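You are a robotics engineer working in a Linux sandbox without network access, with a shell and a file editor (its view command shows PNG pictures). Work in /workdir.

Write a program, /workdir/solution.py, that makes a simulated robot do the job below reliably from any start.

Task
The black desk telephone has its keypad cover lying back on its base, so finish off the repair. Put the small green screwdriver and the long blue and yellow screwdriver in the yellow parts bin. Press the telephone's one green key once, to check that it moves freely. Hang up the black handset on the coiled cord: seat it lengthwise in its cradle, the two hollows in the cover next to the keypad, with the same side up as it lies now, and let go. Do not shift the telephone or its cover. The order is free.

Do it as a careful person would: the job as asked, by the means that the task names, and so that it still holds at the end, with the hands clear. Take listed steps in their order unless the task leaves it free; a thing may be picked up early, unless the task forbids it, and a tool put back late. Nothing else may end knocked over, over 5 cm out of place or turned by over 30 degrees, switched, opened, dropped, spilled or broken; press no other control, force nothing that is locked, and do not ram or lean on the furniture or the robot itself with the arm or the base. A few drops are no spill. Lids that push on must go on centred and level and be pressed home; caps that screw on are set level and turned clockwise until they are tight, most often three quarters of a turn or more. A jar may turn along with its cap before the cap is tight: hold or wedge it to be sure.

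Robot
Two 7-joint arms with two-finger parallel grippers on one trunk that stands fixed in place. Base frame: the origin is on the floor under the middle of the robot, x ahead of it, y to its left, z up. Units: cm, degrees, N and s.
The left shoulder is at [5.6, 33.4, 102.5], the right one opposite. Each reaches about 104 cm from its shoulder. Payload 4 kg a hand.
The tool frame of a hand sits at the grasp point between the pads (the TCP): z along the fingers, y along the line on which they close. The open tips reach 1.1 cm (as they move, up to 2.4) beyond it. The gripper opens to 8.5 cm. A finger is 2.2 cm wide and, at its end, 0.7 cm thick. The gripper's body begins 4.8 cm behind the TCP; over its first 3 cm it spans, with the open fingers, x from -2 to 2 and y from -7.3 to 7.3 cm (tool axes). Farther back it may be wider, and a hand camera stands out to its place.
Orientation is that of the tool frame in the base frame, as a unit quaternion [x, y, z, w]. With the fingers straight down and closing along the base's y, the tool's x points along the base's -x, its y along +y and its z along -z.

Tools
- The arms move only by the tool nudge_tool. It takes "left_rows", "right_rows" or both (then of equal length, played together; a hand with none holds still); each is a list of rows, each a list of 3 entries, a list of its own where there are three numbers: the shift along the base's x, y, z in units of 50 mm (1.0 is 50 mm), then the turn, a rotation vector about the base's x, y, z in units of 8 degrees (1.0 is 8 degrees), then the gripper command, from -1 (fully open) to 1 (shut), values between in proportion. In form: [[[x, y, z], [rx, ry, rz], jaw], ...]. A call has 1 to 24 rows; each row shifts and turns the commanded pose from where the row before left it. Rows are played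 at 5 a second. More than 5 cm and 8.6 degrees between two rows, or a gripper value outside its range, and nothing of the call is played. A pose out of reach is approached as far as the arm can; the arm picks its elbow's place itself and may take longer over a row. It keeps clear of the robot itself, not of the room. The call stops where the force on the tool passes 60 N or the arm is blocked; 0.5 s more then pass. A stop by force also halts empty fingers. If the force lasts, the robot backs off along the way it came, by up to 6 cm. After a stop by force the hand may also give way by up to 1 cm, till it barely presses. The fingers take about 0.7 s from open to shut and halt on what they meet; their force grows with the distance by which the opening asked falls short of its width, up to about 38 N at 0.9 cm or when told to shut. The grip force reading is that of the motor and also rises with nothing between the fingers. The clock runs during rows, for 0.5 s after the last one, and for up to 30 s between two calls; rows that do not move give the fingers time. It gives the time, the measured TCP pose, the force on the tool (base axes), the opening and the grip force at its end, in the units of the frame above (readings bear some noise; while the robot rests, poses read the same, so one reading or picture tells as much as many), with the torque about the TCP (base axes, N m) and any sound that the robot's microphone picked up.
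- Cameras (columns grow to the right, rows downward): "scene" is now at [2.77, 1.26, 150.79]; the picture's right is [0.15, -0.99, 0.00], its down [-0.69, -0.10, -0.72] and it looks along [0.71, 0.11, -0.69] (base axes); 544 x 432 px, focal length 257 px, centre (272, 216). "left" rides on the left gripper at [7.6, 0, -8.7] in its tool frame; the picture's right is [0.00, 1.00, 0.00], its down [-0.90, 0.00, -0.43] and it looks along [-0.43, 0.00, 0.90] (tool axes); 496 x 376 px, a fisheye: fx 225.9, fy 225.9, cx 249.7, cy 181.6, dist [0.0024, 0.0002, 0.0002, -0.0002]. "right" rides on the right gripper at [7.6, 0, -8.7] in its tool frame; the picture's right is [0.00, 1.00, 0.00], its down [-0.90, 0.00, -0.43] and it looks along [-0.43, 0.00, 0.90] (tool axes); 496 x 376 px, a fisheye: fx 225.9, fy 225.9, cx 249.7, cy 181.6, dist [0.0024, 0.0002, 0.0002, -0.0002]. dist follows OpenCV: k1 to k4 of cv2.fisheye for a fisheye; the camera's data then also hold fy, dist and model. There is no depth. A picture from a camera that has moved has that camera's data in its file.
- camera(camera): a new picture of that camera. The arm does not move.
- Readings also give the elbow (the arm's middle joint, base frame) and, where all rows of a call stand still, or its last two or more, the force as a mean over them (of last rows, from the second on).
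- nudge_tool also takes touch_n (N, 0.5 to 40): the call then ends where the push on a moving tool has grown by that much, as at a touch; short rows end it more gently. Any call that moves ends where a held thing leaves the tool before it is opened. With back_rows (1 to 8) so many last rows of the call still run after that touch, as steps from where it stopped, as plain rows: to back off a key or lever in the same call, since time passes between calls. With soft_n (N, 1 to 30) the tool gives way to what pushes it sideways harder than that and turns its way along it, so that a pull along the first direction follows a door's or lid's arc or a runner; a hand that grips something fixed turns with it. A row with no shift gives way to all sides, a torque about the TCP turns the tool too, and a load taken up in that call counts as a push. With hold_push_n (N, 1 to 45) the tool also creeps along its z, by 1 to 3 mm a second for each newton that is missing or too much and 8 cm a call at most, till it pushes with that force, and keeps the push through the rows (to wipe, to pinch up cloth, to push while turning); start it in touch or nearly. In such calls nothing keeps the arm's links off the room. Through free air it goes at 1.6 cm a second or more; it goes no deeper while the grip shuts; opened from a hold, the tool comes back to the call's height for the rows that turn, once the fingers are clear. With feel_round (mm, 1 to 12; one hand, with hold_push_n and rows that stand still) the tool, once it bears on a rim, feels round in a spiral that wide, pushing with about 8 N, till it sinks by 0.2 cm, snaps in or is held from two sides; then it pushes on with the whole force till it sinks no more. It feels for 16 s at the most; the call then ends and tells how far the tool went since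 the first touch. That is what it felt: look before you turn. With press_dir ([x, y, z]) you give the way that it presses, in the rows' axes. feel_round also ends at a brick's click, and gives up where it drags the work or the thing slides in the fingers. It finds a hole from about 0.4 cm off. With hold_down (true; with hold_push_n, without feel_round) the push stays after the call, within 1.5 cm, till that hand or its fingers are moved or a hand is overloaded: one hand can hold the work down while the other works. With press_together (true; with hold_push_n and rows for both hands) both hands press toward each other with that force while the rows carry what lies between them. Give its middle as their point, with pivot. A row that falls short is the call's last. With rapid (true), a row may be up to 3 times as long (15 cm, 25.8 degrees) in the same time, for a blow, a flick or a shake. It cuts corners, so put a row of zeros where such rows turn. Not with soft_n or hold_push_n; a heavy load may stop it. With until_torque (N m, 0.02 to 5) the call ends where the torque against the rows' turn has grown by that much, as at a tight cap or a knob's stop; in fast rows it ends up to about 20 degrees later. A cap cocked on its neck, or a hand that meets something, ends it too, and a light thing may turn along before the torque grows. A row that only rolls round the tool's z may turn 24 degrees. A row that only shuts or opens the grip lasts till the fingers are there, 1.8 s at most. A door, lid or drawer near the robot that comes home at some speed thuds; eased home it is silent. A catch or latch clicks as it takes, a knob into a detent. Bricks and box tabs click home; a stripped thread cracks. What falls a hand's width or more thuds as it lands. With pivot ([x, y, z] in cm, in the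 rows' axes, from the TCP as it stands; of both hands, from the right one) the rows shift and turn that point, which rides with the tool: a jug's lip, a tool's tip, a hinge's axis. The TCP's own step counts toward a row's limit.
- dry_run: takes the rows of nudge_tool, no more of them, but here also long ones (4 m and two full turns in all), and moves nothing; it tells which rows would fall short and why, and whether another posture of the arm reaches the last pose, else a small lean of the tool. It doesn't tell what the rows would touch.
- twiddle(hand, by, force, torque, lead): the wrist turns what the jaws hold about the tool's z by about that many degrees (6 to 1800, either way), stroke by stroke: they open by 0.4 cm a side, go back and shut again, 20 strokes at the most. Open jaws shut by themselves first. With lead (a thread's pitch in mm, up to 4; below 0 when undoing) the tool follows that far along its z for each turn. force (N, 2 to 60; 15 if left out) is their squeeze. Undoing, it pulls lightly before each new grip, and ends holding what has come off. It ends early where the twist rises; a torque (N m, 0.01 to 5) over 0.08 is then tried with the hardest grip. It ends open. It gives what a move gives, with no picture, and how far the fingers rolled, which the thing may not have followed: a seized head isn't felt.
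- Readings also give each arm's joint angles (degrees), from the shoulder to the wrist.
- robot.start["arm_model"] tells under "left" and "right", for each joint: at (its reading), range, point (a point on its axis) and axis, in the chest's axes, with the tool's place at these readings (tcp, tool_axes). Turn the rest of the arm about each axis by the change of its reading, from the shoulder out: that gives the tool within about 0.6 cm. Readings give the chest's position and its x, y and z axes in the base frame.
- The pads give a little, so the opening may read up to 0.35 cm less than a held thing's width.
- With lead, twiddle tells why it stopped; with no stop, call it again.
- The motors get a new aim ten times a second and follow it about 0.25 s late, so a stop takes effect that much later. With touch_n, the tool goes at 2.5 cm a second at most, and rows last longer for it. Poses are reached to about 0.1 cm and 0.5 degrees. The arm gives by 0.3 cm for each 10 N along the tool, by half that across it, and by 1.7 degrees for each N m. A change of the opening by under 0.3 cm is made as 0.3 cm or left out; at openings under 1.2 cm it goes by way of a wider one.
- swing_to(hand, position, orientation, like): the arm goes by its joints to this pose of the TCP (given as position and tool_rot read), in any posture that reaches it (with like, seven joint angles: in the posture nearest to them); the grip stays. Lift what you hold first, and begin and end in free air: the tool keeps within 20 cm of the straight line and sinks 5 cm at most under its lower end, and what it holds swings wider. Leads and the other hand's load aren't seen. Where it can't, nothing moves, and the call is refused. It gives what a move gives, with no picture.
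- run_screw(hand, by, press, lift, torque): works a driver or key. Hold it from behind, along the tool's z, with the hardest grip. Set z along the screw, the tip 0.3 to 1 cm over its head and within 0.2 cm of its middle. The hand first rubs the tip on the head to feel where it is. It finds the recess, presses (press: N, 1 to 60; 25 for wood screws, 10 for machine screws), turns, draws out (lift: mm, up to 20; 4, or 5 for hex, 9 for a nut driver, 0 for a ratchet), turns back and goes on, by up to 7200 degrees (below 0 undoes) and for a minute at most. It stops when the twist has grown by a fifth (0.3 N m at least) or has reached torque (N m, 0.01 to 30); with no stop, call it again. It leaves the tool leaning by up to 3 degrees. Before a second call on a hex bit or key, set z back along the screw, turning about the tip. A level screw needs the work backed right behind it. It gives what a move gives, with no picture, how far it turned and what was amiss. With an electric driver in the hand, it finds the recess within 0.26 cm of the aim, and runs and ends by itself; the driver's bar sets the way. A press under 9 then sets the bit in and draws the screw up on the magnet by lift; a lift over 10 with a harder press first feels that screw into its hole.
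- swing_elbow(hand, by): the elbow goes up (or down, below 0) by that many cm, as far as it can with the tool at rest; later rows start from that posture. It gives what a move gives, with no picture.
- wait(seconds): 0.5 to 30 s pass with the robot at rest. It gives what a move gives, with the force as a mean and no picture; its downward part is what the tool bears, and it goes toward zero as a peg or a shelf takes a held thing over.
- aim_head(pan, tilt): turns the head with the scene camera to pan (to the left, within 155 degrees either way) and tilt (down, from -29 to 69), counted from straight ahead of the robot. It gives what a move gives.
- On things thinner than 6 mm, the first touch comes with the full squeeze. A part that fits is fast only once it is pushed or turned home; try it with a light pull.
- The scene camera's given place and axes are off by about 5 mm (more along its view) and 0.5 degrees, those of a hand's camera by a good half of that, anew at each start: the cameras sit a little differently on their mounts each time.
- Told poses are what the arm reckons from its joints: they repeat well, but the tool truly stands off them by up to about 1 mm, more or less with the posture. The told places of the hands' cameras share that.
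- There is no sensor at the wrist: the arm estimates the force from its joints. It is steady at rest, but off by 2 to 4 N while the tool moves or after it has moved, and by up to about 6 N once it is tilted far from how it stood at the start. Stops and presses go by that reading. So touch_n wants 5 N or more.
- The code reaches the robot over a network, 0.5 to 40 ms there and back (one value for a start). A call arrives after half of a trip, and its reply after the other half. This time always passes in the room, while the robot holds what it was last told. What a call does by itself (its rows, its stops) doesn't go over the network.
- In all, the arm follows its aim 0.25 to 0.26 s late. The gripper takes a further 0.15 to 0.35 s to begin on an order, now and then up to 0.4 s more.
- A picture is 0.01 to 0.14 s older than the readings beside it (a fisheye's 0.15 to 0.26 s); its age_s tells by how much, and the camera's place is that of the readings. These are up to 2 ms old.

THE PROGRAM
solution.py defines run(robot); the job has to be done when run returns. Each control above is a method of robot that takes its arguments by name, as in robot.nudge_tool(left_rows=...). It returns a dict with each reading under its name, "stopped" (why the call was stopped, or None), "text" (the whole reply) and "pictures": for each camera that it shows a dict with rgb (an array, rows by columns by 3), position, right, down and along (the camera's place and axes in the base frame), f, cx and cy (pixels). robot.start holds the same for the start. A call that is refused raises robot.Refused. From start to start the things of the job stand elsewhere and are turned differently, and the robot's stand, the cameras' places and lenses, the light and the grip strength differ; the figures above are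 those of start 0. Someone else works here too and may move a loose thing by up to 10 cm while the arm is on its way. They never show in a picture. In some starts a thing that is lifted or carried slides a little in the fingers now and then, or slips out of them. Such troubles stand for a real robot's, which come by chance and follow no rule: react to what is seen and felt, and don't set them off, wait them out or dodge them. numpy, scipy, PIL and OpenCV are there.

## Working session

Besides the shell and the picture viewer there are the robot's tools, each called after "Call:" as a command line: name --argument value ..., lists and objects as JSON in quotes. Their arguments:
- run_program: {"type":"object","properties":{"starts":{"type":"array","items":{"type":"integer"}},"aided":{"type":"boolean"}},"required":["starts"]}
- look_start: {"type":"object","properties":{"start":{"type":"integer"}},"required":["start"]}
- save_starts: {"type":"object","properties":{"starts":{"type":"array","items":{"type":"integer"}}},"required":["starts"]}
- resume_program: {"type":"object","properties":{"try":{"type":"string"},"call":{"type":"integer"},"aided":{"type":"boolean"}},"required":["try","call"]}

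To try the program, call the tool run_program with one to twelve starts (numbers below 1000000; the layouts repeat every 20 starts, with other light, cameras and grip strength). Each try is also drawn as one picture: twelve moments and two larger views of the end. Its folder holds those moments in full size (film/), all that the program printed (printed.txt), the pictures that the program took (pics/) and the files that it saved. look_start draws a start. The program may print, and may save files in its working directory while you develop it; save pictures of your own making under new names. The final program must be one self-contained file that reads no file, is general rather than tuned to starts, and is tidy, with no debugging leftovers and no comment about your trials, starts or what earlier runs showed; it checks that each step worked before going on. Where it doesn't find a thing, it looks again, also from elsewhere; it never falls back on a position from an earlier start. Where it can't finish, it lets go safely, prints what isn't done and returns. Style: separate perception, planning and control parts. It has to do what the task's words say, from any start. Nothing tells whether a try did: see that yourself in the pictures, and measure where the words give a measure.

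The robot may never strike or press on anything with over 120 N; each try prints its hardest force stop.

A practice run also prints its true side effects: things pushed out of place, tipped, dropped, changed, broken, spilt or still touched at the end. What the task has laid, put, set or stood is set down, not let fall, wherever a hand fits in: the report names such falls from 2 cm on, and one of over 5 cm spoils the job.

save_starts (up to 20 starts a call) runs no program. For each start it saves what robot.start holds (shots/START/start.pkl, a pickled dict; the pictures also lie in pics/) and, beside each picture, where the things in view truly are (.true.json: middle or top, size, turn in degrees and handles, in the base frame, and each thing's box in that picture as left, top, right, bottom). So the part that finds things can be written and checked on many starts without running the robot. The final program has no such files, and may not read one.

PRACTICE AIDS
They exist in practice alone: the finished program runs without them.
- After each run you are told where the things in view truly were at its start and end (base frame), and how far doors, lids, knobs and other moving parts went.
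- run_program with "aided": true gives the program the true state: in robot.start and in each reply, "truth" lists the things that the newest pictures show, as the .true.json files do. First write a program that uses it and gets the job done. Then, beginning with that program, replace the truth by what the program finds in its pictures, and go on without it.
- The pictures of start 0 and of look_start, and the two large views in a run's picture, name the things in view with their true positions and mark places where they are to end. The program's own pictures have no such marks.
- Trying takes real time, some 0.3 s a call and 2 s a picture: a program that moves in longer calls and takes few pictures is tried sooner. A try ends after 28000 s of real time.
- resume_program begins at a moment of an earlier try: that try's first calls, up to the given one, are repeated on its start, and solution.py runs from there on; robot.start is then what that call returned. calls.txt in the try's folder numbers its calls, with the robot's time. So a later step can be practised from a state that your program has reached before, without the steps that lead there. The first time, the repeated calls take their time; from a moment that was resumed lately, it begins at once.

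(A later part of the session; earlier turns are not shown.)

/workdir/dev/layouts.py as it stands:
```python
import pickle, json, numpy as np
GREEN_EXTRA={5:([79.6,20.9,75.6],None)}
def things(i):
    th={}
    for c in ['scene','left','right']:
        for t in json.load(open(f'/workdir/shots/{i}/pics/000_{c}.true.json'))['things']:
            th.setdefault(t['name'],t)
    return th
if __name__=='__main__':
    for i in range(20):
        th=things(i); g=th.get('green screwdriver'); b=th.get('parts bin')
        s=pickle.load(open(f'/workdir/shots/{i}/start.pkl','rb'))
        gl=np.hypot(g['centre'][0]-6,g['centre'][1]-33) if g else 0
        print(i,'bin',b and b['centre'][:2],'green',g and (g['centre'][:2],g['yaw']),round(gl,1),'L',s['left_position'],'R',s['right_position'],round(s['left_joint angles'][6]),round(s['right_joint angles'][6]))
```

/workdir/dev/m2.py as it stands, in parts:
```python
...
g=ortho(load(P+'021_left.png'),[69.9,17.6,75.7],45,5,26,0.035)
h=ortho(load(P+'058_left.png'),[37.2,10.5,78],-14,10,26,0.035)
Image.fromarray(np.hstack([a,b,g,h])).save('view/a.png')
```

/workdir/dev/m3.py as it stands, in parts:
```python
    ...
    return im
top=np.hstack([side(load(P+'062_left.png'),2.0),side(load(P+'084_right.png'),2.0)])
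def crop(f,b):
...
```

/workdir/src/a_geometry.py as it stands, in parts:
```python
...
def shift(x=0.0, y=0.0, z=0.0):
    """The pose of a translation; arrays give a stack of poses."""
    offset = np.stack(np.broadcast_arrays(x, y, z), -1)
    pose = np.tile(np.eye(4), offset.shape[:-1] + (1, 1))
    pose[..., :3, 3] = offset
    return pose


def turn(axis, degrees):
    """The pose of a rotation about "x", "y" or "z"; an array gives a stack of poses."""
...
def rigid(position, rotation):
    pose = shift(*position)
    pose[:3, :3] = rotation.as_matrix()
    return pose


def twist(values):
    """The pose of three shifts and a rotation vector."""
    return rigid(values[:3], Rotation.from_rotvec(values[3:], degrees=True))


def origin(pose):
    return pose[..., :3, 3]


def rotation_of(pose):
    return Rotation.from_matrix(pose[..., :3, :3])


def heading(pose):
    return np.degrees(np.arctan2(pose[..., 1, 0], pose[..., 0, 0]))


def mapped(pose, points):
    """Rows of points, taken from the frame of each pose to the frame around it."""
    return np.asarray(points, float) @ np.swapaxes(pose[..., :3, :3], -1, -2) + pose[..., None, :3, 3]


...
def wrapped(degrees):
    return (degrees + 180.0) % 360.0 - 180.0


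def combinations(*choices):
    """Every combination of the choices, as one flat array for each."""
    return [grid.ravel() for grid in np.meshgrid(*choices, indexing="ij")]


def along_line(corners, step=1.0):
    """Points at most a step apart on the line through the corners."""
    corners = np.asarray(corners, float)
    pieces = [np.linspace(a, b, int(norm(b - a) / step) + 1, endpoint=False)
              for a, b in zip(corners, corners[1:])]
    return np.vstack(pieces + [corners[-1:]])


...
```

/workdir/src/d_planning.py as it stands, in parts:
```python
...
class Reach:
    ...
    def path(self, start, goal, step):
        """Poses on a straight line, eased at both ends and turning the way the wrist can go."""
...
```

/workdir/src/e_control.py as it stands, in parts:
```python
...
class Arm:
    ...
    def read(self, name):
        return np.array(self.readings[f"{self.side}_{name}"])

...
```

```bash
cd /workdir && cat > src/b_shapes.py <<'EOF'
# ======================================================================================
# Shapes: what the hand and the things look like, each in its own frame
# ======================================================================================

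TABLE = 75.0
WIDE_OPEN = 8.5
CAMERA_MOUNT = shift(7.6, 0.0, -8.7) @ turn("y", -25.5) @ turn("z", 90.0)


def finger_reach(opening):
    """How far the tips stand beyond the TCP."""
    return np.sqrt(5.75 ** 2 - (opening / 2 - 0.57) ** 2) - 3.3


def finger_outline(opening):
    """Corners (half thickness, y, z) along a finger's outside, from its pad to the palm."""
    pad, tip = opening / 2, finger_reach(opening)
    swing = np.radians(40.06) - np.arcsin((pad - 0.57) / 5.75)
    knuckle_y = 3.81 + 3.15 * np.cos(swing) + 0.41 * np.sin(swing)
    knuckle_z = -8.35 + 3.15 * np.sin(swing) - 0.41 * np.cos(swing)
    return np.array([(1.1, pad, tip), (1.1, pad + 0.75, tip), (1.1, pad + 0.8, tip - 2.6),
                     (1.5, pad + 3.15, tip - 4.7), (1.5, knuckle_y, knuckle_z + 0.4),
                     (1.5, knuckle_y, knuckle_z - 0.5), (1.5, 3.75, -9.3)])


def mirrored(points, sides=(1, -1)):
    return np.vstack([np.asarray(points) * (x, y, 1) for y in sides for x in (1, -1)])


@lru_cache(maxsize=None)
def hand_points(opening):
    """Points on the edges of the fingers, palm, wrist and cameras."""
    ring = np.radians(np.arange(0, 91, 30))
    rings = [np.c_[radius * np.cos(ring), radius * np.sin(ring), np.full(len(ring), z)]
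             for radius, z in ((3.75, -9.5), (3.75, -12.0), (4.7, -14.0), (4.7, -17.0), (4.7, -21.0))]
    boxes = [(6.6, 1.5, -9.6), (9.2, 1.5, -8.3), (10.2, 1.5, -10.4), (5.0, 1.5, -10.5),
             (-5.4, 2.0, -8.1), (-5.4, 2.0, -12.2), (-2.8, 2.0, -8.1), (7.5, 4.5, -14.0), (7.5, 4.5, -17.0)]
    return np.vstack([mirrored(along_line(finger_outline(opening), 1.2)), mirrored(np.vstack(rings)),
                      boxes, np.multiply(boxes, (1, -1, 1))])


def hand_pieces(opening):
    """The corners of convex pieces that cover what a hand's camera sees of its own hand."""
    outline = finger_outline(opening)
    _, pad, tip = outline[0]
    finger = (np.vstack([outline[:3], (1.1, pad, tip - 3.9)]),
              np.vstack([outline[2:], (1.95, pad + 0.1, tip - 4.1), (1.95, 0.7, -8.3)]))
    palm = mirrored([(3.1, 2.0, -7.1), (3.75, 3.75, -9.3)])
    return [mirrored(piece, (side,)) for piece in finger for side in (1, -1)] + [palm]


@dataclass(eq=False)
class Shape:
    """A loose thing, long in x and gripped on that axis, as a union of balls (x, y, z, radius).

    The body has the colour by which the thing is recognised; a screwdriver also has a cap and a shaft.
    """
    name: str
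    colour: str
    body: np.ndarray
    rest_height: float
    width: float
    grips: tuple
    droop: float = 0.0
    cap_colour: str = ""
    cap: np.ndarray = field(default_factory=lambda: np.empty((0, 4)))
    shaft: np.ndarray = field(default_factory=lambda: np.empty((0, 4)))

    @property
    def whole(self):
        return np.vstack([self.cap, self.body, self.shaft])

    def lying(self, x, y, yaw, floor=TABLE):
        return shift(x, y, floor + self.rest_height) @ turn("z", yaw) @ turn("y", self.droop)

    def gaps(self, pose, eye, rays, balls=None):
        """By how much each ray from the eye misses the body; negative where it passes through."""
        balls = self.body if balls is None else balls
        centres = mapped(pose, balls[:, :3]) - eye
        return (np.sqrt(np.maximum((centres ** 2).sum(1) - (rays @ centres.T) ** 2, 0)) - balls[:, 3]).min(1)


def turned_profile(*profile):
    """Balls that fill a round part, from pairs (x, radius)."""
    x, radius = along_line(profile, 0.35).T
    return np.c_[x, 0 * x, 0 * x, radius]


def rounded_bar(radius, *sections):
    """Balls that fill a bar with rounded edges, from sections (x, half width, top, bottom)."""
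    return np.array([(x, y, z, radius) for x, half, top, bottom in along_line(sections, 0.8)
                     for y in np.linspace(radius - half, half - radius, 5)
                     for z in np.linspace(top - radius, bottom + radius, 1 + int(top - bottom > 2.2 * radius))])


BLUE = Shape("blue screwdriver", "blue",
             turned_profile((-8.8, 1.33), (-6.5, 1.33), (-5.5, 1.22), (-4.5, 1.1), (-3.5, 0.94), (-2.4, 1.05)),
             rest_height=0.9, width=2.7, grips=(-6.5, -5.7, -7.3), droop=3.0, cap_colour="yellow",
             cap=turned_profile((-9.8, 1.2), (-9.5, 1.3)), shaft=turned_profile((-1.4, 0.3), (10.7, 0.3)))
GREEN = Shape("green screwdriver", "green",
              turned_profile((-4.2, 0.77), (-0.4, 0.77), (0.7, 0.48), (1.35, 0.48)),
              rest_height=0.63, width=1.55, grips=(-2.2, -1.2, -3.2, -4.2), droop=3.0, cap_colour="dark",
              cap=turned_profile((-5.2, 0.75), (-4.9, 0.77)), shaft=turned_profile((1.8, 0.15), (5.8, 0.15)))

# The handset's frame is in the middle of its bar; x runs toward the earpiece.
HANDSET = Shape("handset", "dark",
                rounded_bar(0.95, (-8.65, 2.1, -0.7, -2.8), (-7.0, 2.3, 0.0, -3.0), (-5.0, 2.25, 0.6, -2.7),
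                            (-3.5, 2.2, 0.85, -1.3), (0.0, 2.2, 1.0, -1.0), (3.5, 2.3, 0.85, -1.3),
                            (5.0, 2.4, 0.6, -2.8), (7.0, 2.45, 0.1, -3.0), (8.65, 2.3, -0.6, -2.9)),
                rest_height=3.0, width=4.45, grips=(0.0,))


class Bin:
    """The bin's frame is on the table under its middle; y runs from its low front to its back."""
    colour = "yellow"
    HEIGHT, FRONT_HEIGHT, FLOOR = 12.5, 6.5, 0.3
    INNER_X, INNER_Y, LEDGE_Y = 6.95, 11.1, 10.2
    body = mirrored([(7.2, 11.4, 0.0), (7.5, 11.75, HEIGHT)])

    def gaps(self, pose, eye, rays):
        corners = mapped(pose, self.body) - eye
        normals = np.array([np.cross(a, b) for a, b in itertools.permutations(corners, 2)])
        normals /= norm(normals, axis=1, keepdims=True)
        outward = normals[(normals @ corners.T < 1e-6).all(1)]
        return (rays @ outward.T).max(1) * norm(corners, axis=1).mean()


BIN = Bin()

# The telephone's frame is on the table under its cover's middle; y runs from the keys to the display.
COVER_SLOPE = 5.0
KEY_PLANE = shift(z=3.97) @ turn("x", COVER_SLOPE)
GREEN_KEY = (6.31, -6.6, 1.93, 1.06)
KEYS = np.array([GREEN_KEY]
                + [(x, y, 1.75, 1.27) for x in (-0.66, 1.57, 3.8) for y in (-6.7, -4.87, -3.03, -1.19)]
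                + [(6.31, y, 1.5, 0.82) for y in (-4.92, -3.59, -2.27, -0.94)])
SEAT = shift(-5.3, -1.15, 2.8) @ turn("x", COVER_SLOPE) @ turn("z", 90.0) @ shift(z=HANDSET.rest_height)

# Blocks standing on the table: x, y, half width, half length, height.
BIN_BLOCKS = [(0.0, 0.0, 7.5, 11.75, BIN.HEIGHT)]
PHONE_BLOCKS = [(0.0, 0.1, 8.75, 9.0, 3.7), (0.0, 4.0, 8.2, 4.8, 4.5), (0.1, 2.2, 8.9, 9.2, 3.4)]
HANDSET_BLOCKS = [(0.0, 0.0, 9.6, 2.45, 4.0)]


EOF
cat > src/c_perception.py <<'EOF'
# ======================================================================================
# Perception: from pictures to the poses of things
# ======================================================================================

WORK_AREA = (62.0, 8.0, 60.0)  # x, y and radius of what the arms can reach on the table
ON_TABLE = (3.0, 3.0, 0.0, 0.0, 0.0, 20.0)
IN_FINGERS = (1.5, 0.15, 0.4, 0.0, 6.0, 1.0)


def disc(radius):
    return cv2.getStructuringElement(cv2.MORPH_ELLIPSE, (2 * radius + 1, 2 * radius + 1))


def morphed(mask, operation, radius):
    return cv2.morphologyEx(mask.astype(np.uint8), operation, disc(radius)) > 0


class View:
    """A picture with its camera; blocked marks the pixels that show nothing of the room."""

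    def __init__(self, picture, mount_error=np.eye(4)):
        axes = np.transpose([picture[name] for name in ("right", "down", "along")])
        self.told = rigid(picture["position"], Rotation.from_matrix(axes))
        self.pose = self.told @ mount_error
        self.focal = np.array([picture["f"], picture.get("fy", picture["f"])])
        self.centre = np.array([picture["cx"], picture["cy"]])
        self.fisheye = np.r_[1.0, picture["dist"]] if picture.get("model") == "fisheye" else None
        rgb = cv2.GaussianBlur(np.asarray(picture["rgb"], np.float32), (0, 0), 0.6)
        self.pixels = np.stack(np.indices(rgb.shape[:2])[::-1], -1)
        self.blocked = np.zeros(rgb.shape[:2], bool)
        if self.fisheye is not None:
            self.blocked = norm(self.pixels - self.centre, axis=-1) > rgb.shape[1] / 2 - 8
        self.rgb = rgb / self.white(rgb)

    @staticmethod
    def white(rgb):
        """The colour of the white table, as the mean of the brighter among the nearly grey pixels."""
        level = rgb.max(-1)
        grey = (rgb.min(-1) > 0.78 * level) & (level > 90)
        if grey.mean() < 0.02:
            return np.percentile(level, 98)
        low, high = np.percentile(level[grey], (50, 85))
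        return rgb[grey & (level >= low) & (level <= high)].mean(0)

    @property
    def eye(self):
        return origin(self.pose)

    def project(self, points, pose=None):
        pose = self.pose if pose is None else pose
        local = (points - origin(pose)) @ pose[:3, :3]
        if self.fisheye is None:
            return self.centre + self.focal * local[..., :2] / np.maximum(local[..., 2:], 1e-3)
        radius = norm(local[..., :2], axis=-1, keepdims=True) + 1e-9
        angle = np.arctan2(radius, local[..., 2:])
        return self.centre + self.focal * local[..., :2] * angle * np.polyval(self.fisheye[::-1], angle ** 2) / radius

    def rays(self, pixels):
        flat = (pixels - self.centre) / self.focal
        radius = norm(flat, axis=-1, keepdims=True) + 1e-9
        angle = np.arctan(radius) if self.fisheye is None else radius / np.polyval(self.fisheye[::-1], radius ** 2)
        return np.concatenate([flat / radius * np.sin(angle), np.cos(angle)], -1) @ self.pose[:3, :3].T

    def sample(self, image, points, outside=0.0):
        """The image's values where a grid of points shows."""
        pixels = self.project(points).astype(np.float32)
        return cv2.remap(np.float32(image), pixels, None, cv2.INTER_LINEAR, borderValue=outside)

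    def covered(self, pieces):
        """The pixels behind convex pieces, each given by its corners."""
        mask = np.zeros(self.blocked.shape, np.uint8)
        for corners in pieces:
            edges = np.vstack([np.linspace(a, b, 7) for a, b in itertools.combinations(corners, 2)])
            cv2.fillConvexPoly(mask, cv2.convexHull(np.int32(self.project(edges).clip(-1e4, 1e4))), 1)
        return morphed(mask, cv2.MORPH_DILATE, 4)

    def mask(self, colour):
        red, green, blue = np.moveaxis(self.rgb, -1, 0)
        if colour == "yellow":
            mask = (green - blue > np.maximum(0.3 * red, 0.06)) & (green > 0.6 * red) & (green < 1.08 * red)
        elif colour == "blue":
            mask = blue - np.maximum(red, green) > np.maximum(0.3 * blue, 0.12)
        elif colour == "green":
            mask = green - np.maximum(red, blue) > np.maximum(0.17 * green, 0.045)
        else:
            mask = (self.rgb.mean(-1) < 0.4) & (np.ptp(self.rgb, axis=-1) < 0.15)
        return mask & ~self.blocked


def plane_grid(frame, half, cell):
    """A square of points in a frame's xy plane; rows follow y and columns x."""
    steps = np.arange(-round(half / cell), round(half / cell) + 1) * cell
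    x, y = np.meshgrid(steps, steps)
    return origin(frame) + x[..., None] * frame[:3, 0] + y[..., None] * frame[:3, 1]


def matches(view, image, template, cell, height, area=WORK_AREA, yaws=range(0, 360, 10), count=4):
    """The places (x, y, yaw, score) where an image, seen from above, is most like a template."""
    flat = view.sample(image, plane_grid(shift(*area[:2], height), area[2], cell))
    middle, found = len(flat) // 2, []
    for yaw in yaws:
        to_turned = cv2.getRotationMatrix2D((middle, middle), yaw, 1.0)
        turned = cv2.warpAffine(flat, to_turned, flat.shape)
        noise = np.indices(flat.shape).sum(0) % 2 * np.float32(0.1)
        scores = cv2.matchTemplate(turned + noise, template, cv2.TM_CCOEFF_NORMED)
        for _ in range(count):
            _, score, _, corner = cv2.minMaxLoc(scores)
            cv2.circle(scores, corner, min(template.shape), -1.0, -1)
            local = (np.add(corner, np.array(template.shape[::-1]) // 2) - middle) * cell
            found.append((*(area[:2] + turn("z", yaw)[:2, :2] @ local), yaw, score))
    kept = []
    for place in sorted(found, key=lambda place: -place[3]):
        if all(np.hypot(place[0] - x, place[1] - y) > 3 or abs(wrapped(place[2] - yaw)) > 45 for x, y, yaw, _ in kept):
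            kept.append(place)
        if len(kept) == count:
            break
    return kept


# ---- loose things and the bin: by their outlines ----


def silhouette(view, solid, pose):
    """The pixels of the solid's colour, with the marks on it filled in and thin lines left out."""
    mask = view.mask(solid.colour)
    pixels_per_cm = view.focal[0] / norm(origin(pose) - view.eye)
    if solid.colour == "dark":
        return morphed(morphed(mask, cv2.MORPH_OPEN, int(0.6 * pixels_per_cm) + 1), cv2.MORPH_CLOSE, 2)
    return ndimage.binary_fill_holes(morphed(mask, cv2.MORPH_CLOSE, int(0.4 * pixels_per_cm) + 1))


def close_by(view, solid, pose, pixels, margin):
    """Which pixels look at most a margin past the ball around the solid."""
    points = mapped(pose, solid.body[:, :3])
    middle = points.mean(0)
    return norm(np.cross(view.rays(pixels), middle - view.eye), axis=-1) < norm(points - middle, axis=1).max() + margin


def fit_outline(view, solid, pose, freedom, reach=1.5):
    """Moves a solid till its outline lies on the edge of its colour.

    freedom tells how far it may shift along and turn about each of its axes.
    """
    mask = silhouette(view, solid, pose)
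    usable = ~morphed(view.blocked, cv2.MORPH_DILATE, 2)
    inner, outer = [], []
    for step in ((0, 1), (0, -1), (1, 0), (-1, 0)):
        edge = view.pixels[mask & usable & ~ndimage.shift(mask, step, order=0, mode="nearest")]
        inner.append(edge)
        outer.append(edge - step[::-1])
    inner, outer = np.vstack(inner), np.vstack(outer)
    near = np.flatnonzero(close_by(view, solid, pose, inner, 2.0 + 2 * reach))
    inner, outer = (pixels[near[::len(near) // 1200 + 1]] for pixels in (inner, outer))
    inner, outer, between = view.rays(inner), view.rays(outer), view.rays((inner + outer) / 2)

    free = np.flatnonzero(freedom)
    pixel = norm(origin(pose) - view.eye) / view.focal[0]

    def posed(values):
        motion = np.zeros(6)
        motion[free] = values[:-1] * np.take(freedom, free)
        return pose @ twist(motion)

    values = np.zeros(len(free) + 1)
    for band in np.geomspace(reach, max(0.2, 2 * pixel), 4):
        inside, outside = (solid.gaps(posed(values), view.eye, rays) for rays in (inner, outer))
        rays = between[(np.abs(inside) < band) & (outside > inside)]
        if len(rays) < 12:
            break

        def errors(values, rays=rays, scale=band / 3):
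            gaps = (solid.gaps(posed(values), view.eye, rays) - 0.3 * pixel * values[-1]) / scale
            return np.r_[np.sign(gaps) * np.sqrt(np.log1p(gaps ** 2)), values]

        values = least_squares(errors, values, diff_step=1e-3, max_nfev=15, xtol=1e-3).x
    return posed(values)


def agreement(view, solid, pose):
    """How well a solid fills a patch of its colour and no more, from 0 to 1; 0 if it is mostly hidden."""
    pixels = view.pixels[::2, ::2].reshape(-1, 2) if view.fisheye is not None else view.pixels.reshape(-1, 2)
    column, row = pixels[close_by(view, solid, pose, pixels, 2.5)].T
    gaps = solid.gaps(pose, view.eye, view.rays(np.c_[column, row]))
    pixel = norm(origin(pose) - view.eye) / view.focal[0]
    shown, coloured = ~view.blocked[row, column], silhouette(view, solid, pose)[row, column]
    inside, around = gaps < -0.5 * pixel, (gaps > 0.1 + pixel) & (gaps < 0.6 + 2 * pixel)
    in_frame = view.sample(np.ones(view.blocked.shape), mapped(pose, solid.body[:, :3])[None]).mean()
    if (inside & shown).sum() < 12 or in_frame * shown[inside].mean() < 0.4:
        return 0.0
    return max(coloured[inside & shown].mean() - coloured[around & shown].sum() / max((around & shown).sum(), 1), 0.0)


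def end_evidence(view, shape, pose):
    """How much speaks for this end of a thing being its cap, or for the handset its cord's end."""
    if shape is HANDSET:
        beyond = np.stack(combinations(np.arange(10.3, 12.5, 0.2), np.arange(-1.5, 1.6, 0.15), -2.2), -1)
        at_cord, at_ear = (view.sample(view.mask("dark"), mapped(pose, beyond * (side, 1, 1))[None]).mean()
                           for side in (-1, 1))
        return float(np.clip(5 * (at_cord - at_ear), -1, 1))
    tip_of_cap = shape.cap[0, 0] - 0.5 * shape.cap[0, 3]
    spots = [(tip_of_cap, y * shape.cap[0, 3], 0.3 * shape.cap[0, 3]) for y in np.linspace(-0.6, 0.6, 7)]
    return view.sample(view.mask(shape.cap_colour), mapped(pose, spots)[None]).mean()


def refit_lying(view, shape, pose, floor=TABLE):
    """A lying thing's pose, fitted from a guess, and how well it agrees with the picture."""
    pose = fit_outline(view, shape, pose, ON_TABLE)
    pose = shape.lying(*origin(pose)[:2], heading(pose), floor)
    return pose, agreement(view, shape, pose)


def detect_lying(view, shape, area=WORK_AREA, floor=TABLE, least=0.6):
    """The pose of a thing that lies anywhere in an area, or None."""
    cell, middle = shape.width / 9, shape.body[:, 0].mean()
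    half_length = np.ptp(shape.body[:, 0]) / 2 + shape.width / 2 + 1.0
    grid = plane_grid(shift(middle), half_length, cell)
    grid = grid[np.abs(grid[:, 0, 1]) < shape.width / 2 + 1.0]
    template = (norm(grid[..., None, :2] - shape.body[:, :2], axis=-1) < shape.body[:, 3]).any(-1)
    centre = shape.lying(*area[:2], 0.0, floor)
    image = view.mask("dark") if shape is HANDSET else silhouette(view, shape, centre)
    best, best_score = None, 0.0
    for x, y, yaw, score in matches(view, image, np.float32(template), cell, origin(centre)[2], area,
                                    range(0, 180, 10), 3):
        for way in (yaw, yaw + 180) if score > 0.4 else ():
            pose, fit = refit_lying(view, shape, shape.lying(x, y, way, floor) @ shift(-middle), floor)
            total = fit + 0.3 * end_evidence(view, shape, pose)
            if fit > least and total > best_score:
                best, best_score = pose, total
    return best


def detect_bin(view):
    """The pose of the bin, or None; its front is the end with the label and the gap above it."""
    yellow = view.mask("yellow")
    labels, count = ndimage.label(morphed(yellow, cv2.MORPH_OPEN, 2))
    found = []
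    for label in 1 + np.argsort(-np.bincount(labels.ravel(), minlength=count + 1)[1:])[:3]:
        ray = view.rays(view.pixels[labels == label].mean(0))
        x, y, _ = view.eye + ray * (TABLE + BIN.HEIGHT / 2 - view.eye[2]) / min(ray[2], -0.05)
        if np.hypot(x - WORK_AREA[0], y - WORK_AREA[1]) < WORK_AREA[2]:
            poses = [fit_outline(view, BIN, shift(x, y, TABLE) @ turn("z", yaw), ON_TABLE, 4.0)
                     for yaw in range(0, 180, 30)]
            found += [(agreement(view, BIN, pose), pose) for pose in poses]
    score, pose = max(found, key=lambda pair: pair[0], default=(0.0, None))
    if score < 0.6:
        return None
    front = np.stack(combinations(np.arange(-5, 5.1, 0.5), -11.6, np.arange(2, 11.6, 0.5)), -1)
    return max((pose, pose @ turn("z", 180.0)),
               key=lambda way: view.sample(~yellow & ~view.blocked, mapped(way, front)[None]).mean())


# ---- the telephone: by its keys ----


def keypad_template(cell):
    """The brightness of the telephone's cover, seen from above."""
    x, y, _ = np.moveaxis(plane_grid(np.eye(4), round(8.4 / cell) * cell, cell / 3), -1, 0)
    picture = np.full(x.shape, 0.2, np.float32)
    patches = [(3.1, 1.85, 9.2, 3.3, 0.7), (3.1, 6.0, 9.2, 5.0, 0.4), (3.1, 5.6, 7.4, 3.0, 0.85),
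               (-5.1, -3.0, 1.6, 1.0, 0.9)] + [(*key, 0.85) for key in KEYS]
    for middle_x, middle_y, width, length, level in patches:
        picture[(np.abs(x - middle_x) < width / 2) & (np.abs(y - middle_y) < length / 2)] = level
    return cv2.blur(picture, (3, 3))[::3, ::3].copy()


def detect_phone(view, near=None):
    """The rough pose of the telephone, anywhere or around an earlier pose, or None."""
    level = np.where(view.blocked, 0.3, np.minimum(view.rgb.max(-1), 1.0))
    height = TABLE + origin(KEY_PLANE)[2] - 0.3
    area = WORK_AREA if near is None else (*origin(near)[:2], 25.0)
    x, y, yaw, _ = matches(view, level, keypad_template(0.4), 0.4, height, area, range(0, 360, 8), 1)[0]
    x, y, yaw, score = matches(view, level, keypad_template(0.2), 0.2, height, (x, y, 11.0),
                               np.arange(yaw - 8, yaw + 9), 1)[0]
    return shift(x, y, TABLE) @ turn("z", yaw) if score > 0.5 else None


def key_pixels(view, phone):
    """The keys that show whole in a close picture: their numbers in KEYS and their middles' pixels."""
    cell = 0.04
    frame = phone @ KEY_PLANE @ shift(3.0, -3.8)
    grid = plane_grid(frame, 5.6, cell)
    level, hidden = view.sample(view.rgb.max(-1), grid), view.sample(view.blocked, grid, 1.0) > 0
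    bright = level > np.percentile(level, 15) + 0.42 * np.subtract(*np.percentile(level, (92, 15)))
    bright = morphed(ndimage.binary_fill_holes(morphed(bright, cv2.MORPH_CLOSE, 2)), cv2.MORPH_OPEN, 2)
    labels, count = ndimage.label(bright)
    numbers, middles = [], []
    for label in range(1, count + 1):
        blob = labels == label
        hull = cv2.convexHull(np.argwhere(blob).astype(np.int32))
        cv2.fillConvexPoly(filled := np.zeros(blob.shape, np.uint8), hull[..., ::-1].copy(), 1)
        middle = grid[filled > 0].mean(0)
        offsets = norm(KEYS[:, :2] - mapped(inv(phone @ KEY_PLANE), [middle])[0, :2], axis=1)
        number = np.argmin(offsets)
        share = filled.sum() * cell ** 2 / KEYS[number, 2:].prod()
        if offsets[number] < 0.6 and 0.7 < share < 1.3 and not hidden[ndimage.binary_dilation(blob, iterations=3)].any():
            numbers.append(number)
            middles.append(view.project(middle))
    return np.array(numbers, int), np.array(middles)


def fit_keypad(sightings, phone, calibrate):
    """The telephone's pose from sightings (side, view, key numbers, pixels).

    With calibrate, also how each hand's camera sits off its told place.
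    """
    sides = sorted({side for side, *_ in sightings}) if calibrate else []
    keys = mapped(KEY_PLANE, np.c_[KEYS[:, :2], np.zeros(len(KEYS))])

    def unpack(values):
        mounts = {side: twist(row * (0.2, 0.2, 0.35, 0.3, 0.3, 0.3))
                  for side, row in zip(sides, values[3:].reshape(-1, 6))}
        return phone @ shift(*values[:2]) @ turn("z", 5 * values[2]), mounts

    def errors(values):
        pose, mounts = unpack(values)
        offsets = [view.project(mapped(pose, keys[numbers]), view.told @ mounts[side] if calibrate else None) - pixels
                   for side, view, numbers, pixels in sightings]
        return np.r_[np.concatenate(offsets).ravel() / 0.7, values]

    return unpack(least_squares(errors, np.zeros(3 + 6 * len(sides)), loss="soft_l1").x)


EOF
cat > dev/lib.py <<'EOF'
import sys, json, time, glob, os
sys.path.insert(0,'/workdir/dev')
from PIL import Image
for _f in ('a_geometry','b_shapes','c_perception','d_planning'):
    exec(compile(open(f'/workdir/src/{_f}.py').read(),_f,'exec'))
from layouts import things
np.set_printoptions(precision=2,suppress=True,linewidth=190)
def layout(i):
    th=things(i%20); b=th['parts bin']['centre']
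    B=shift(b[0],b[1],TABLE)@turn('z',-45); C=B@shift(17.71,-27.73)
    P=C@shift(5.3,1.15); blue=BLUE.lying(*origin(C@shift(17.36,5.52))[:2],-141); H=HANDSET.lying(*origin(C@shift(-20.84,3.02))[:2],-104)
    g=th.get('green screwdriver',{'centre':[79.6,20.9],'yaw':5}); G=GREEN.lying(*g['centre'][:2],g['yaw'])
    return B,P,blue,H,G
def load(path,opening=8.5,mount=None):
    d=json.load(open(path[:-4]+'.json')); d['rgb']=np.array(Image.open(path).convert('RGB'))
    v=View(d,np.eye(4) if mount is None else mount); v.raw=d['rgb']
    if v.fisheye is not None:
        v.tool=v.told@inv(CAMERA_MOUNT); v.blocked|=v.covered([mapped(v.tool,p) for p in hand_pieces(opening)])
    return v
def draw(v,items=(),masks=(),scale=1.0):
    im=cv2.resize(v.raw,None,fx=scale,fy=scale,interpolation=cv2.INTER_CUBIC); im=(255*(im/255.)**0.75).astype(np.uint8)
    def outline(m,c):
        m=cv2.resize(m.astype(np.uint8),im.shape[1::-1],interpolation=cv2.INTER_NEAREST); im[(m>0)&(cv2.erode(m,np.ones((3,3)))==0)]=c
    outline(v.blocked,(255,0,255))
    for m in masks: outline(m,(0,255,255))
    for solid,pose in items:
        if pose is None: continue
        px=v.pixels.reshape(-1,2); k=close_by(v,solid,pose,px,2.5); m=np.zeros(len(px),bool); m[k]=solid.gaps(pose,v.eye,v.rays(px[k]))<0; outline(m.reshape(v.blocked.shape),(255,0,0))
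    return im
def montage(ims,cols,out='/workdir/view/a.png'):
    h=max(i.shape[0] for i in ims); w=max(i.shape[1] for i in ims); M=np.zeros((h*((len(ims)+cols-1)//cols),w*cols,3),np.uint8)
    for k,i in enumerate(ims): M[k//cols*h:k//cols*h+i.shape[0],k%cols*w:k%cols*w+i.shape[1]]=i
    Image.fromarray(M).save(out)
def err(p,t):
    if p is None: return 'None'
    d=inv(t)@p; return '(%.2f %.2f %.2f|%.1f)'%(*origin(d),heading(d))
EOF
cat > dev/t1.py <<'EOF'
from lib import *
B,P,blue,H,G=layout(2); S=[]
fs=[f'runs/005_start2/pics/{k}_left.png' for k in ('033','036','040','043','047','050')]+['runs/009_start2/pics/012_right.png','runs/009_start2/pics/032_right.png','runs/009_start2/pics/096_right.png','runs/009_start2/pics/188_right.png','runs/005_start2/pics/084_right.png']
for f in fs:
    v=load(f); t=time.time(); p=detect_phone(v,P@shift(3,2)); t1=time.time()-t
    if p is None: print(f,'none'); continue
    n,px=key_pixels(v,p); print(f[-14:],err(p,P),len(n),'%.2f %.2f'%(t1,time.time()-t-t1))
    if len(n)>5: S.append(('left' if 'left' in f else 'right',v,n,px))
p,m=fit_keypad(S,P,True); print(err(p,P))
for s in m: print(s,origin(m[s]),rotation_of(m[s]).as_rotvec(degrees=True))
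keys=mapped(KEY_PLANE,np.c_[KEYS[:,:2],np.zeros(len(KEYS))])
for s,v,n,px in S:
    e=v.project(mapped(p,keys[n]),v.told@m[s])-px; print(s,e.mean(0),e.std(0))
np.savez('dev/mounts2.npz',**m)
R='runs/009_start2/pics/'
ims=[draw(load(R+f+'.png',o)) for f,o in (('012_right',8.5),('016_right',0),('060_left',1.5),('111_right',2.7),('161_right',4.45),('154_right',6.9))]
montage(ims,3)
EOF
python dev/t1.py
```

```text
Traceback (most recent call last):
  File "/workdir/dev/t1.py", line 5, in <module>
    v=load(f); t=time.time(); p=detect_phone(v,P@shift(3,2)); t1=time.time()-t
                                ~~~~~~~~~~~~^^^^^^^^^^^^^^^^
  File "c_perception", line 271, in detect_phone
  File "c_perception", line 105, in matches
cv2.error: OpenCV(4.12.0) /io/opencv/modules/imgproc/src/templmatch.cpp:1168: error: (-215:Assertion failed) (depth == CV_8U || depth == CV_32F) && type == _templ.type() && _img.dims() <= 2 in function 'matchTemplate'
```

View /workdir/view/a.png

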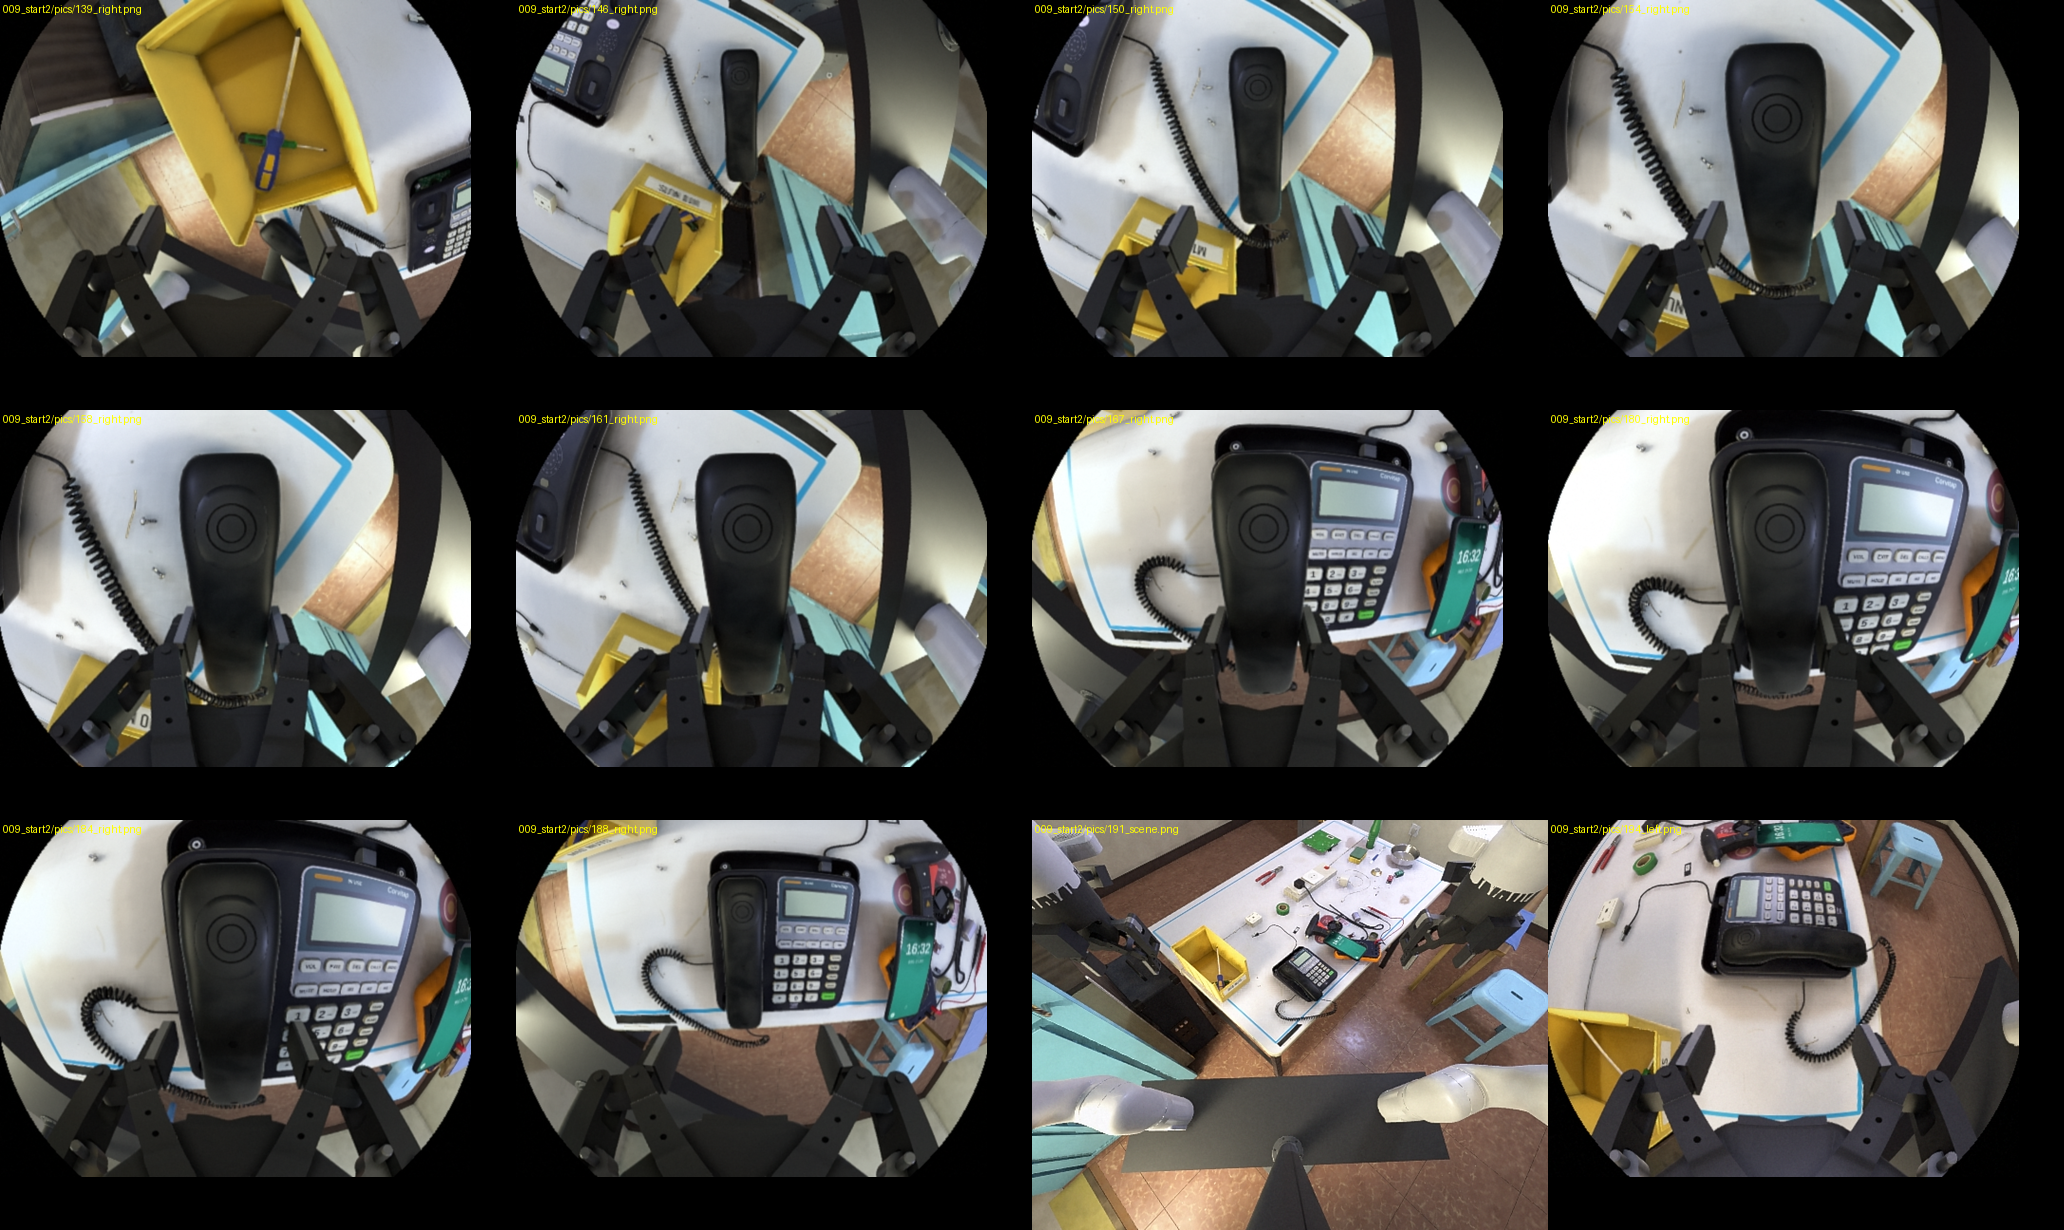

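```bash
cd /workdir && python - <<'EOF'
s=open('src/c_perception.py').read()
s=s.replace('''    middle, found = len(flat) // 2, []
''','''    middle, found = len(flat) // 2, []
    floor_of_contrast = np.float32(np.indices(flat.shape).sum(0) % 2 * 0.1)
''')
s=s.replace('''        to_turned = cv2.getRotationMatrix2D((middle, middle), yaw, 1.0)
        turned = cv2.warpAffine(flat, to_turned, flat.shape)
        noise = np.indices(flat.shape).sum(0) % 2 * np.float32(0.1)
        scores = cv2.matchTemplate(turned + noise, template, cv2.TM_CCOEFF_NORMED)
''','''        turned = cv2.warpAffine(flat, cv2.getRotationMatrix2D((middle, middle), float(yaw), 1.0), flat.shape)
        scores = cv2.matchTemplate(turned + floor_of_contrast, template, cv2.TM_CCOEFF_NORMED)
''')
open('src/c_perception.py','w').write(s)
EOF
python dev/t1.py
```

```text
s/033_left.png (-0.10 0.15 0.00|-0.0) 17 0.08 0.09
s/036_left.png (-0.10 0.15 0.00|-0.0) 17 0.08 0.09
s/040_left.png (-0.10 0.15 0.00|-0.0) 16 0.08 0.09
s/043_left.png (0.10 0.15 0.00|-0.0) 17 0.08 0.09
s/047_left.png (0.10 0.15 0.00|-1.0) 17 0.08 0.09
s/050_left.png (0.10 0.15 0.00|-0.0) 14 0.07 0.09
/012_right.png (-0.10 -0.05 0.00|1.0) 17 0.08 0.08
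/032_right.png (-0.10 -0.05 0.00|-0.0) 17 0.07 0.09
/096_right.png (0.55 0.19 0.00|1.0) 12 0.07 0.07
/188_right.png (-0.30 0.17 0.00|-2.0) 16 0.07 0.06
/084_right.png (0.85 14.62 0.00|122.0) 0 0.05 0.03
(0.04 -0.01 0.00|-0.1)
left [ 0.06  0.14 -0.35] [0.1  0.01 0.02]
right [ 0.38 -0.12 -0.61] [-0.38 -0.14  0.1 ]
left [0.03 0.  ] [0.11 0.08]
left [-0.15 -0.16] [0.08 0.27]
left [0.11 0.06] [0.1  0.07]
left [0.13 0.1 ] [0.09 0.12]
left [-0.07 -0.04] [0.08 0.23]
left [-0.06 -0.  ] [0.1  0.07]
right [-0.24  0.11] [0.08 0.1 ]
right [ 0.27 -0.13] [0.08 0.07]
right [-0.04 -0.02] [0.1 0.1]
right [-0.01  0.05] [0.18 0.08]
```

View /workdir/view/a.png

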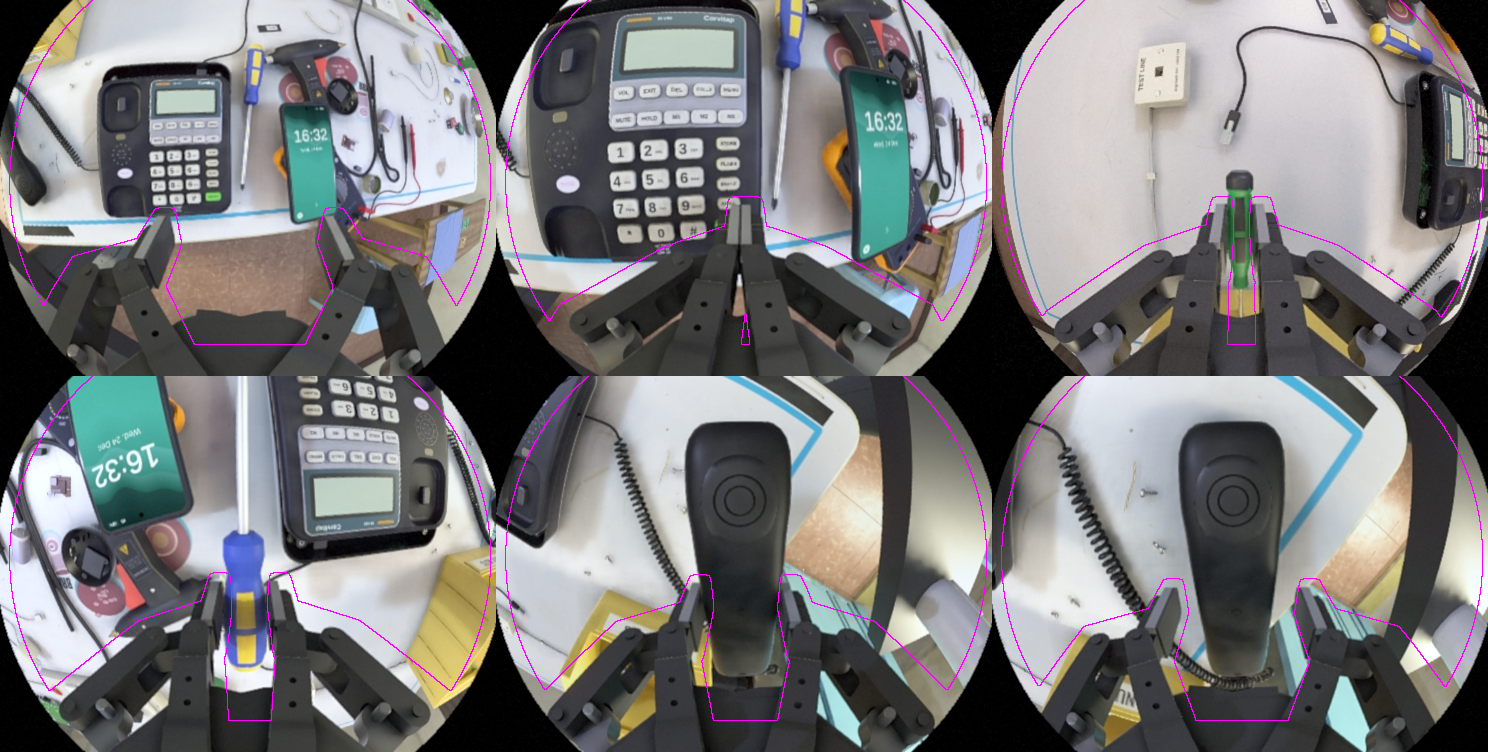

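```bash
cd /workdir && sed -i 's/palm = mirrored(\[(3.1, 2.0, -7.1), (3.75, 3.75, -9.3)\])/palm = mirrored([(2.0, 3.0, -5.1), (3.75, 3.75, -9.3)])/' src/b_shapes.py && cat > dev/t2.py <<'EOF'
from lib import *
B,P,blue,H,G=layout(2); M=np.load('dev/mounts2.npz')
fs=[(f'runs/005_start2/pics/{k}.png',8.5) for k in ('058_left','062_left','066_left','081_right','084_right','033_left','050_left')]+[(f'runs/009_start2/pics/{k}.png',o) for k,o in (('146_right',8.5),('150_right',8.5),('154_right',6.9))]
V=[load(f,o,M['left' if 'left' in f else 'right']) for f,o in fs]
def edges(v,solid,pose):
    m=silhouette(v,solid,pose); ok=~morphed(v.blocked,cv2.MORPH_DILATE,2); I=[];O=[]
    for st in((0,1),(0,-1),(1,0),(-1,0)):
        e=v.pixels[m&ok&~ndimage.shift(m,st,order=0,mode='nearest')]; I.append(e); O.append(e-st[::-1])
    I,O=np.vstack(I),np.vstack(O); a,b=solid.gaps(pose,v.eye,v.rays(I)),solid.gaps(pose,v.eye,v.rays(O)); k=np.flatnonzero((abs(a)<0.7)&(b>a)); k=k[::len(k)//250+1]
    return v.rays((I[k]+O[k])/2)
s0=np.array([(-8.65, 2.1, -0.7, -2.8), (-7.0, 2.3, 0.0, -3.0), (-5.0, 2.25, 0.6, -2.7),(-3.5, 2.2, 0.85, -1.3), (0.0, 2.2, 1.0, -1.0), (3.5, 2.3, 0.85, -1.3),(5.0, 2.4, 0.6, -2.8), (7.0, 2.45, 0.1, -3.0), (8.65, 2.3, -0.6, -2.9)])
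def bar(s,r=0.95):
    t=np.linspace(0,len(s)-1,33); q=np.stack([np.interp(t,np.arange(len(s)),s[:,i]) for i in range(4)],1)
    return np.array([(x,y,z,r) for x,h,tp,b in q for y in np.linspace(r-h,h-r,4) for z in(tp-r,min(b+r,tp-r))])
s=s0.copy(); pose=H
for it in range(2):
    HANDSET.body=bar(s); E=[edges(v,HANDSET,pose) for v in V]
    def res(p):
        b=bar(s0+p[:-2].reshape(-1,4)); T=H@shift(0,p[-2])@turn('z',p[-1]*5)
        return np.r_[np.concatenate([HANDSET.gaps(T,v.eye,r,b) for v,r in zip(V,E)])/0.08,p/0.4]
    r=least_squares(res,np.zeros(s0.size+2),loss='soft_l1',max_nfev=15); s=s0+r.x[:-2].reshape(-1,4); pose=H@shift(0,r.x[-2])@turn('z',r.x[-1]*5)
    print(s,r.x[-2:],np.median(abs(r.fun))*0.08)
HANDSET.body=bar(s)
montage([draw(v,[(HANDSET,pose)],[silhouette(v,HANDSET,pose)]) for v in V[:5]+V[7:]],4)
fs=[(f'runs/005_start2/pics/{k}_left.png') for k in ('010','014','017','021','024','028','058','071')]+['runs/009_start2/pics/037_left.png','runs/009_start2/pics/090_left.png','runs/009_start2/pics/139_right.png']
V=[load(f,8.5,M['left' if 'left' in f else 'right']) for f in fs]; E=[edges(v,BIN,B) for v in V]
def res(p):
    BIN.body=mirrored([(p[0],p[1],0),(p[2],p[3],p[4])]); T=B@shift(p[5],p[6])@turn('z',p[7])
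    return np.concatenate([BIN.gaps(T,v.eye,r) for v,r in zip(V,E)])/0.08
r=least_squares(res,[7.2,11.4,7.5,11.75,12.5,0,0,0],loss='cauchy'); print(r.x,np.median(abs(r.fun))*.08)
montage([draw(v,[(BIN,B)],[silhouette(v,BIN,B)]) for v in V[:8]],4,'view/b.png')
EOF
time python dev/t2.py
```

```text
[[-8.73  2.   -0.55 -2.39]
 [-7.63  2.22 -0.11 -2.98]
 [-5.58  2.24 -0.05 -2.86]
 [-3.6   2.12  0.61 -1.48]
 [ 0.21  2.08  0.99 -0.42]
 [ 3.17  2.19  0.7  -1.39]
 [ 4.93  2.31  0.42 -2.99]
 [ 7.77  2.44 -0.33 -3.04]
 [ 8.62  2.14 -0.44 -2.52]] [ 0.02 -0.09] 0.04155608934253241
[[-8.67  2.03 -0.45 -2.57]
 [-7.46  2.22 -0.06 -3.03]
 [-5.29  2.24 -0.07 -2.76]
 [-3.57  2.13  0.41 -1.17]
 [ 0.25  2.08  1.   -0.41]
 [ 3.14  2.18  0.72 -1.41]
 [ 4.97  2.32  0.36 -2.98]
 [ 7.75  2.42 -0.23 -3.07]
 [ 8.62  2.14 -0.42 -2.56]] [ 0.02 -0.09] 0.04298089909858815
[ 6.94 11.05  7.55 11.63 12.55 -0.11  0.04  0.04] 0.0744839028841633
real	0m15.439s
user	0m20.692s
sys	0m1.518s
```

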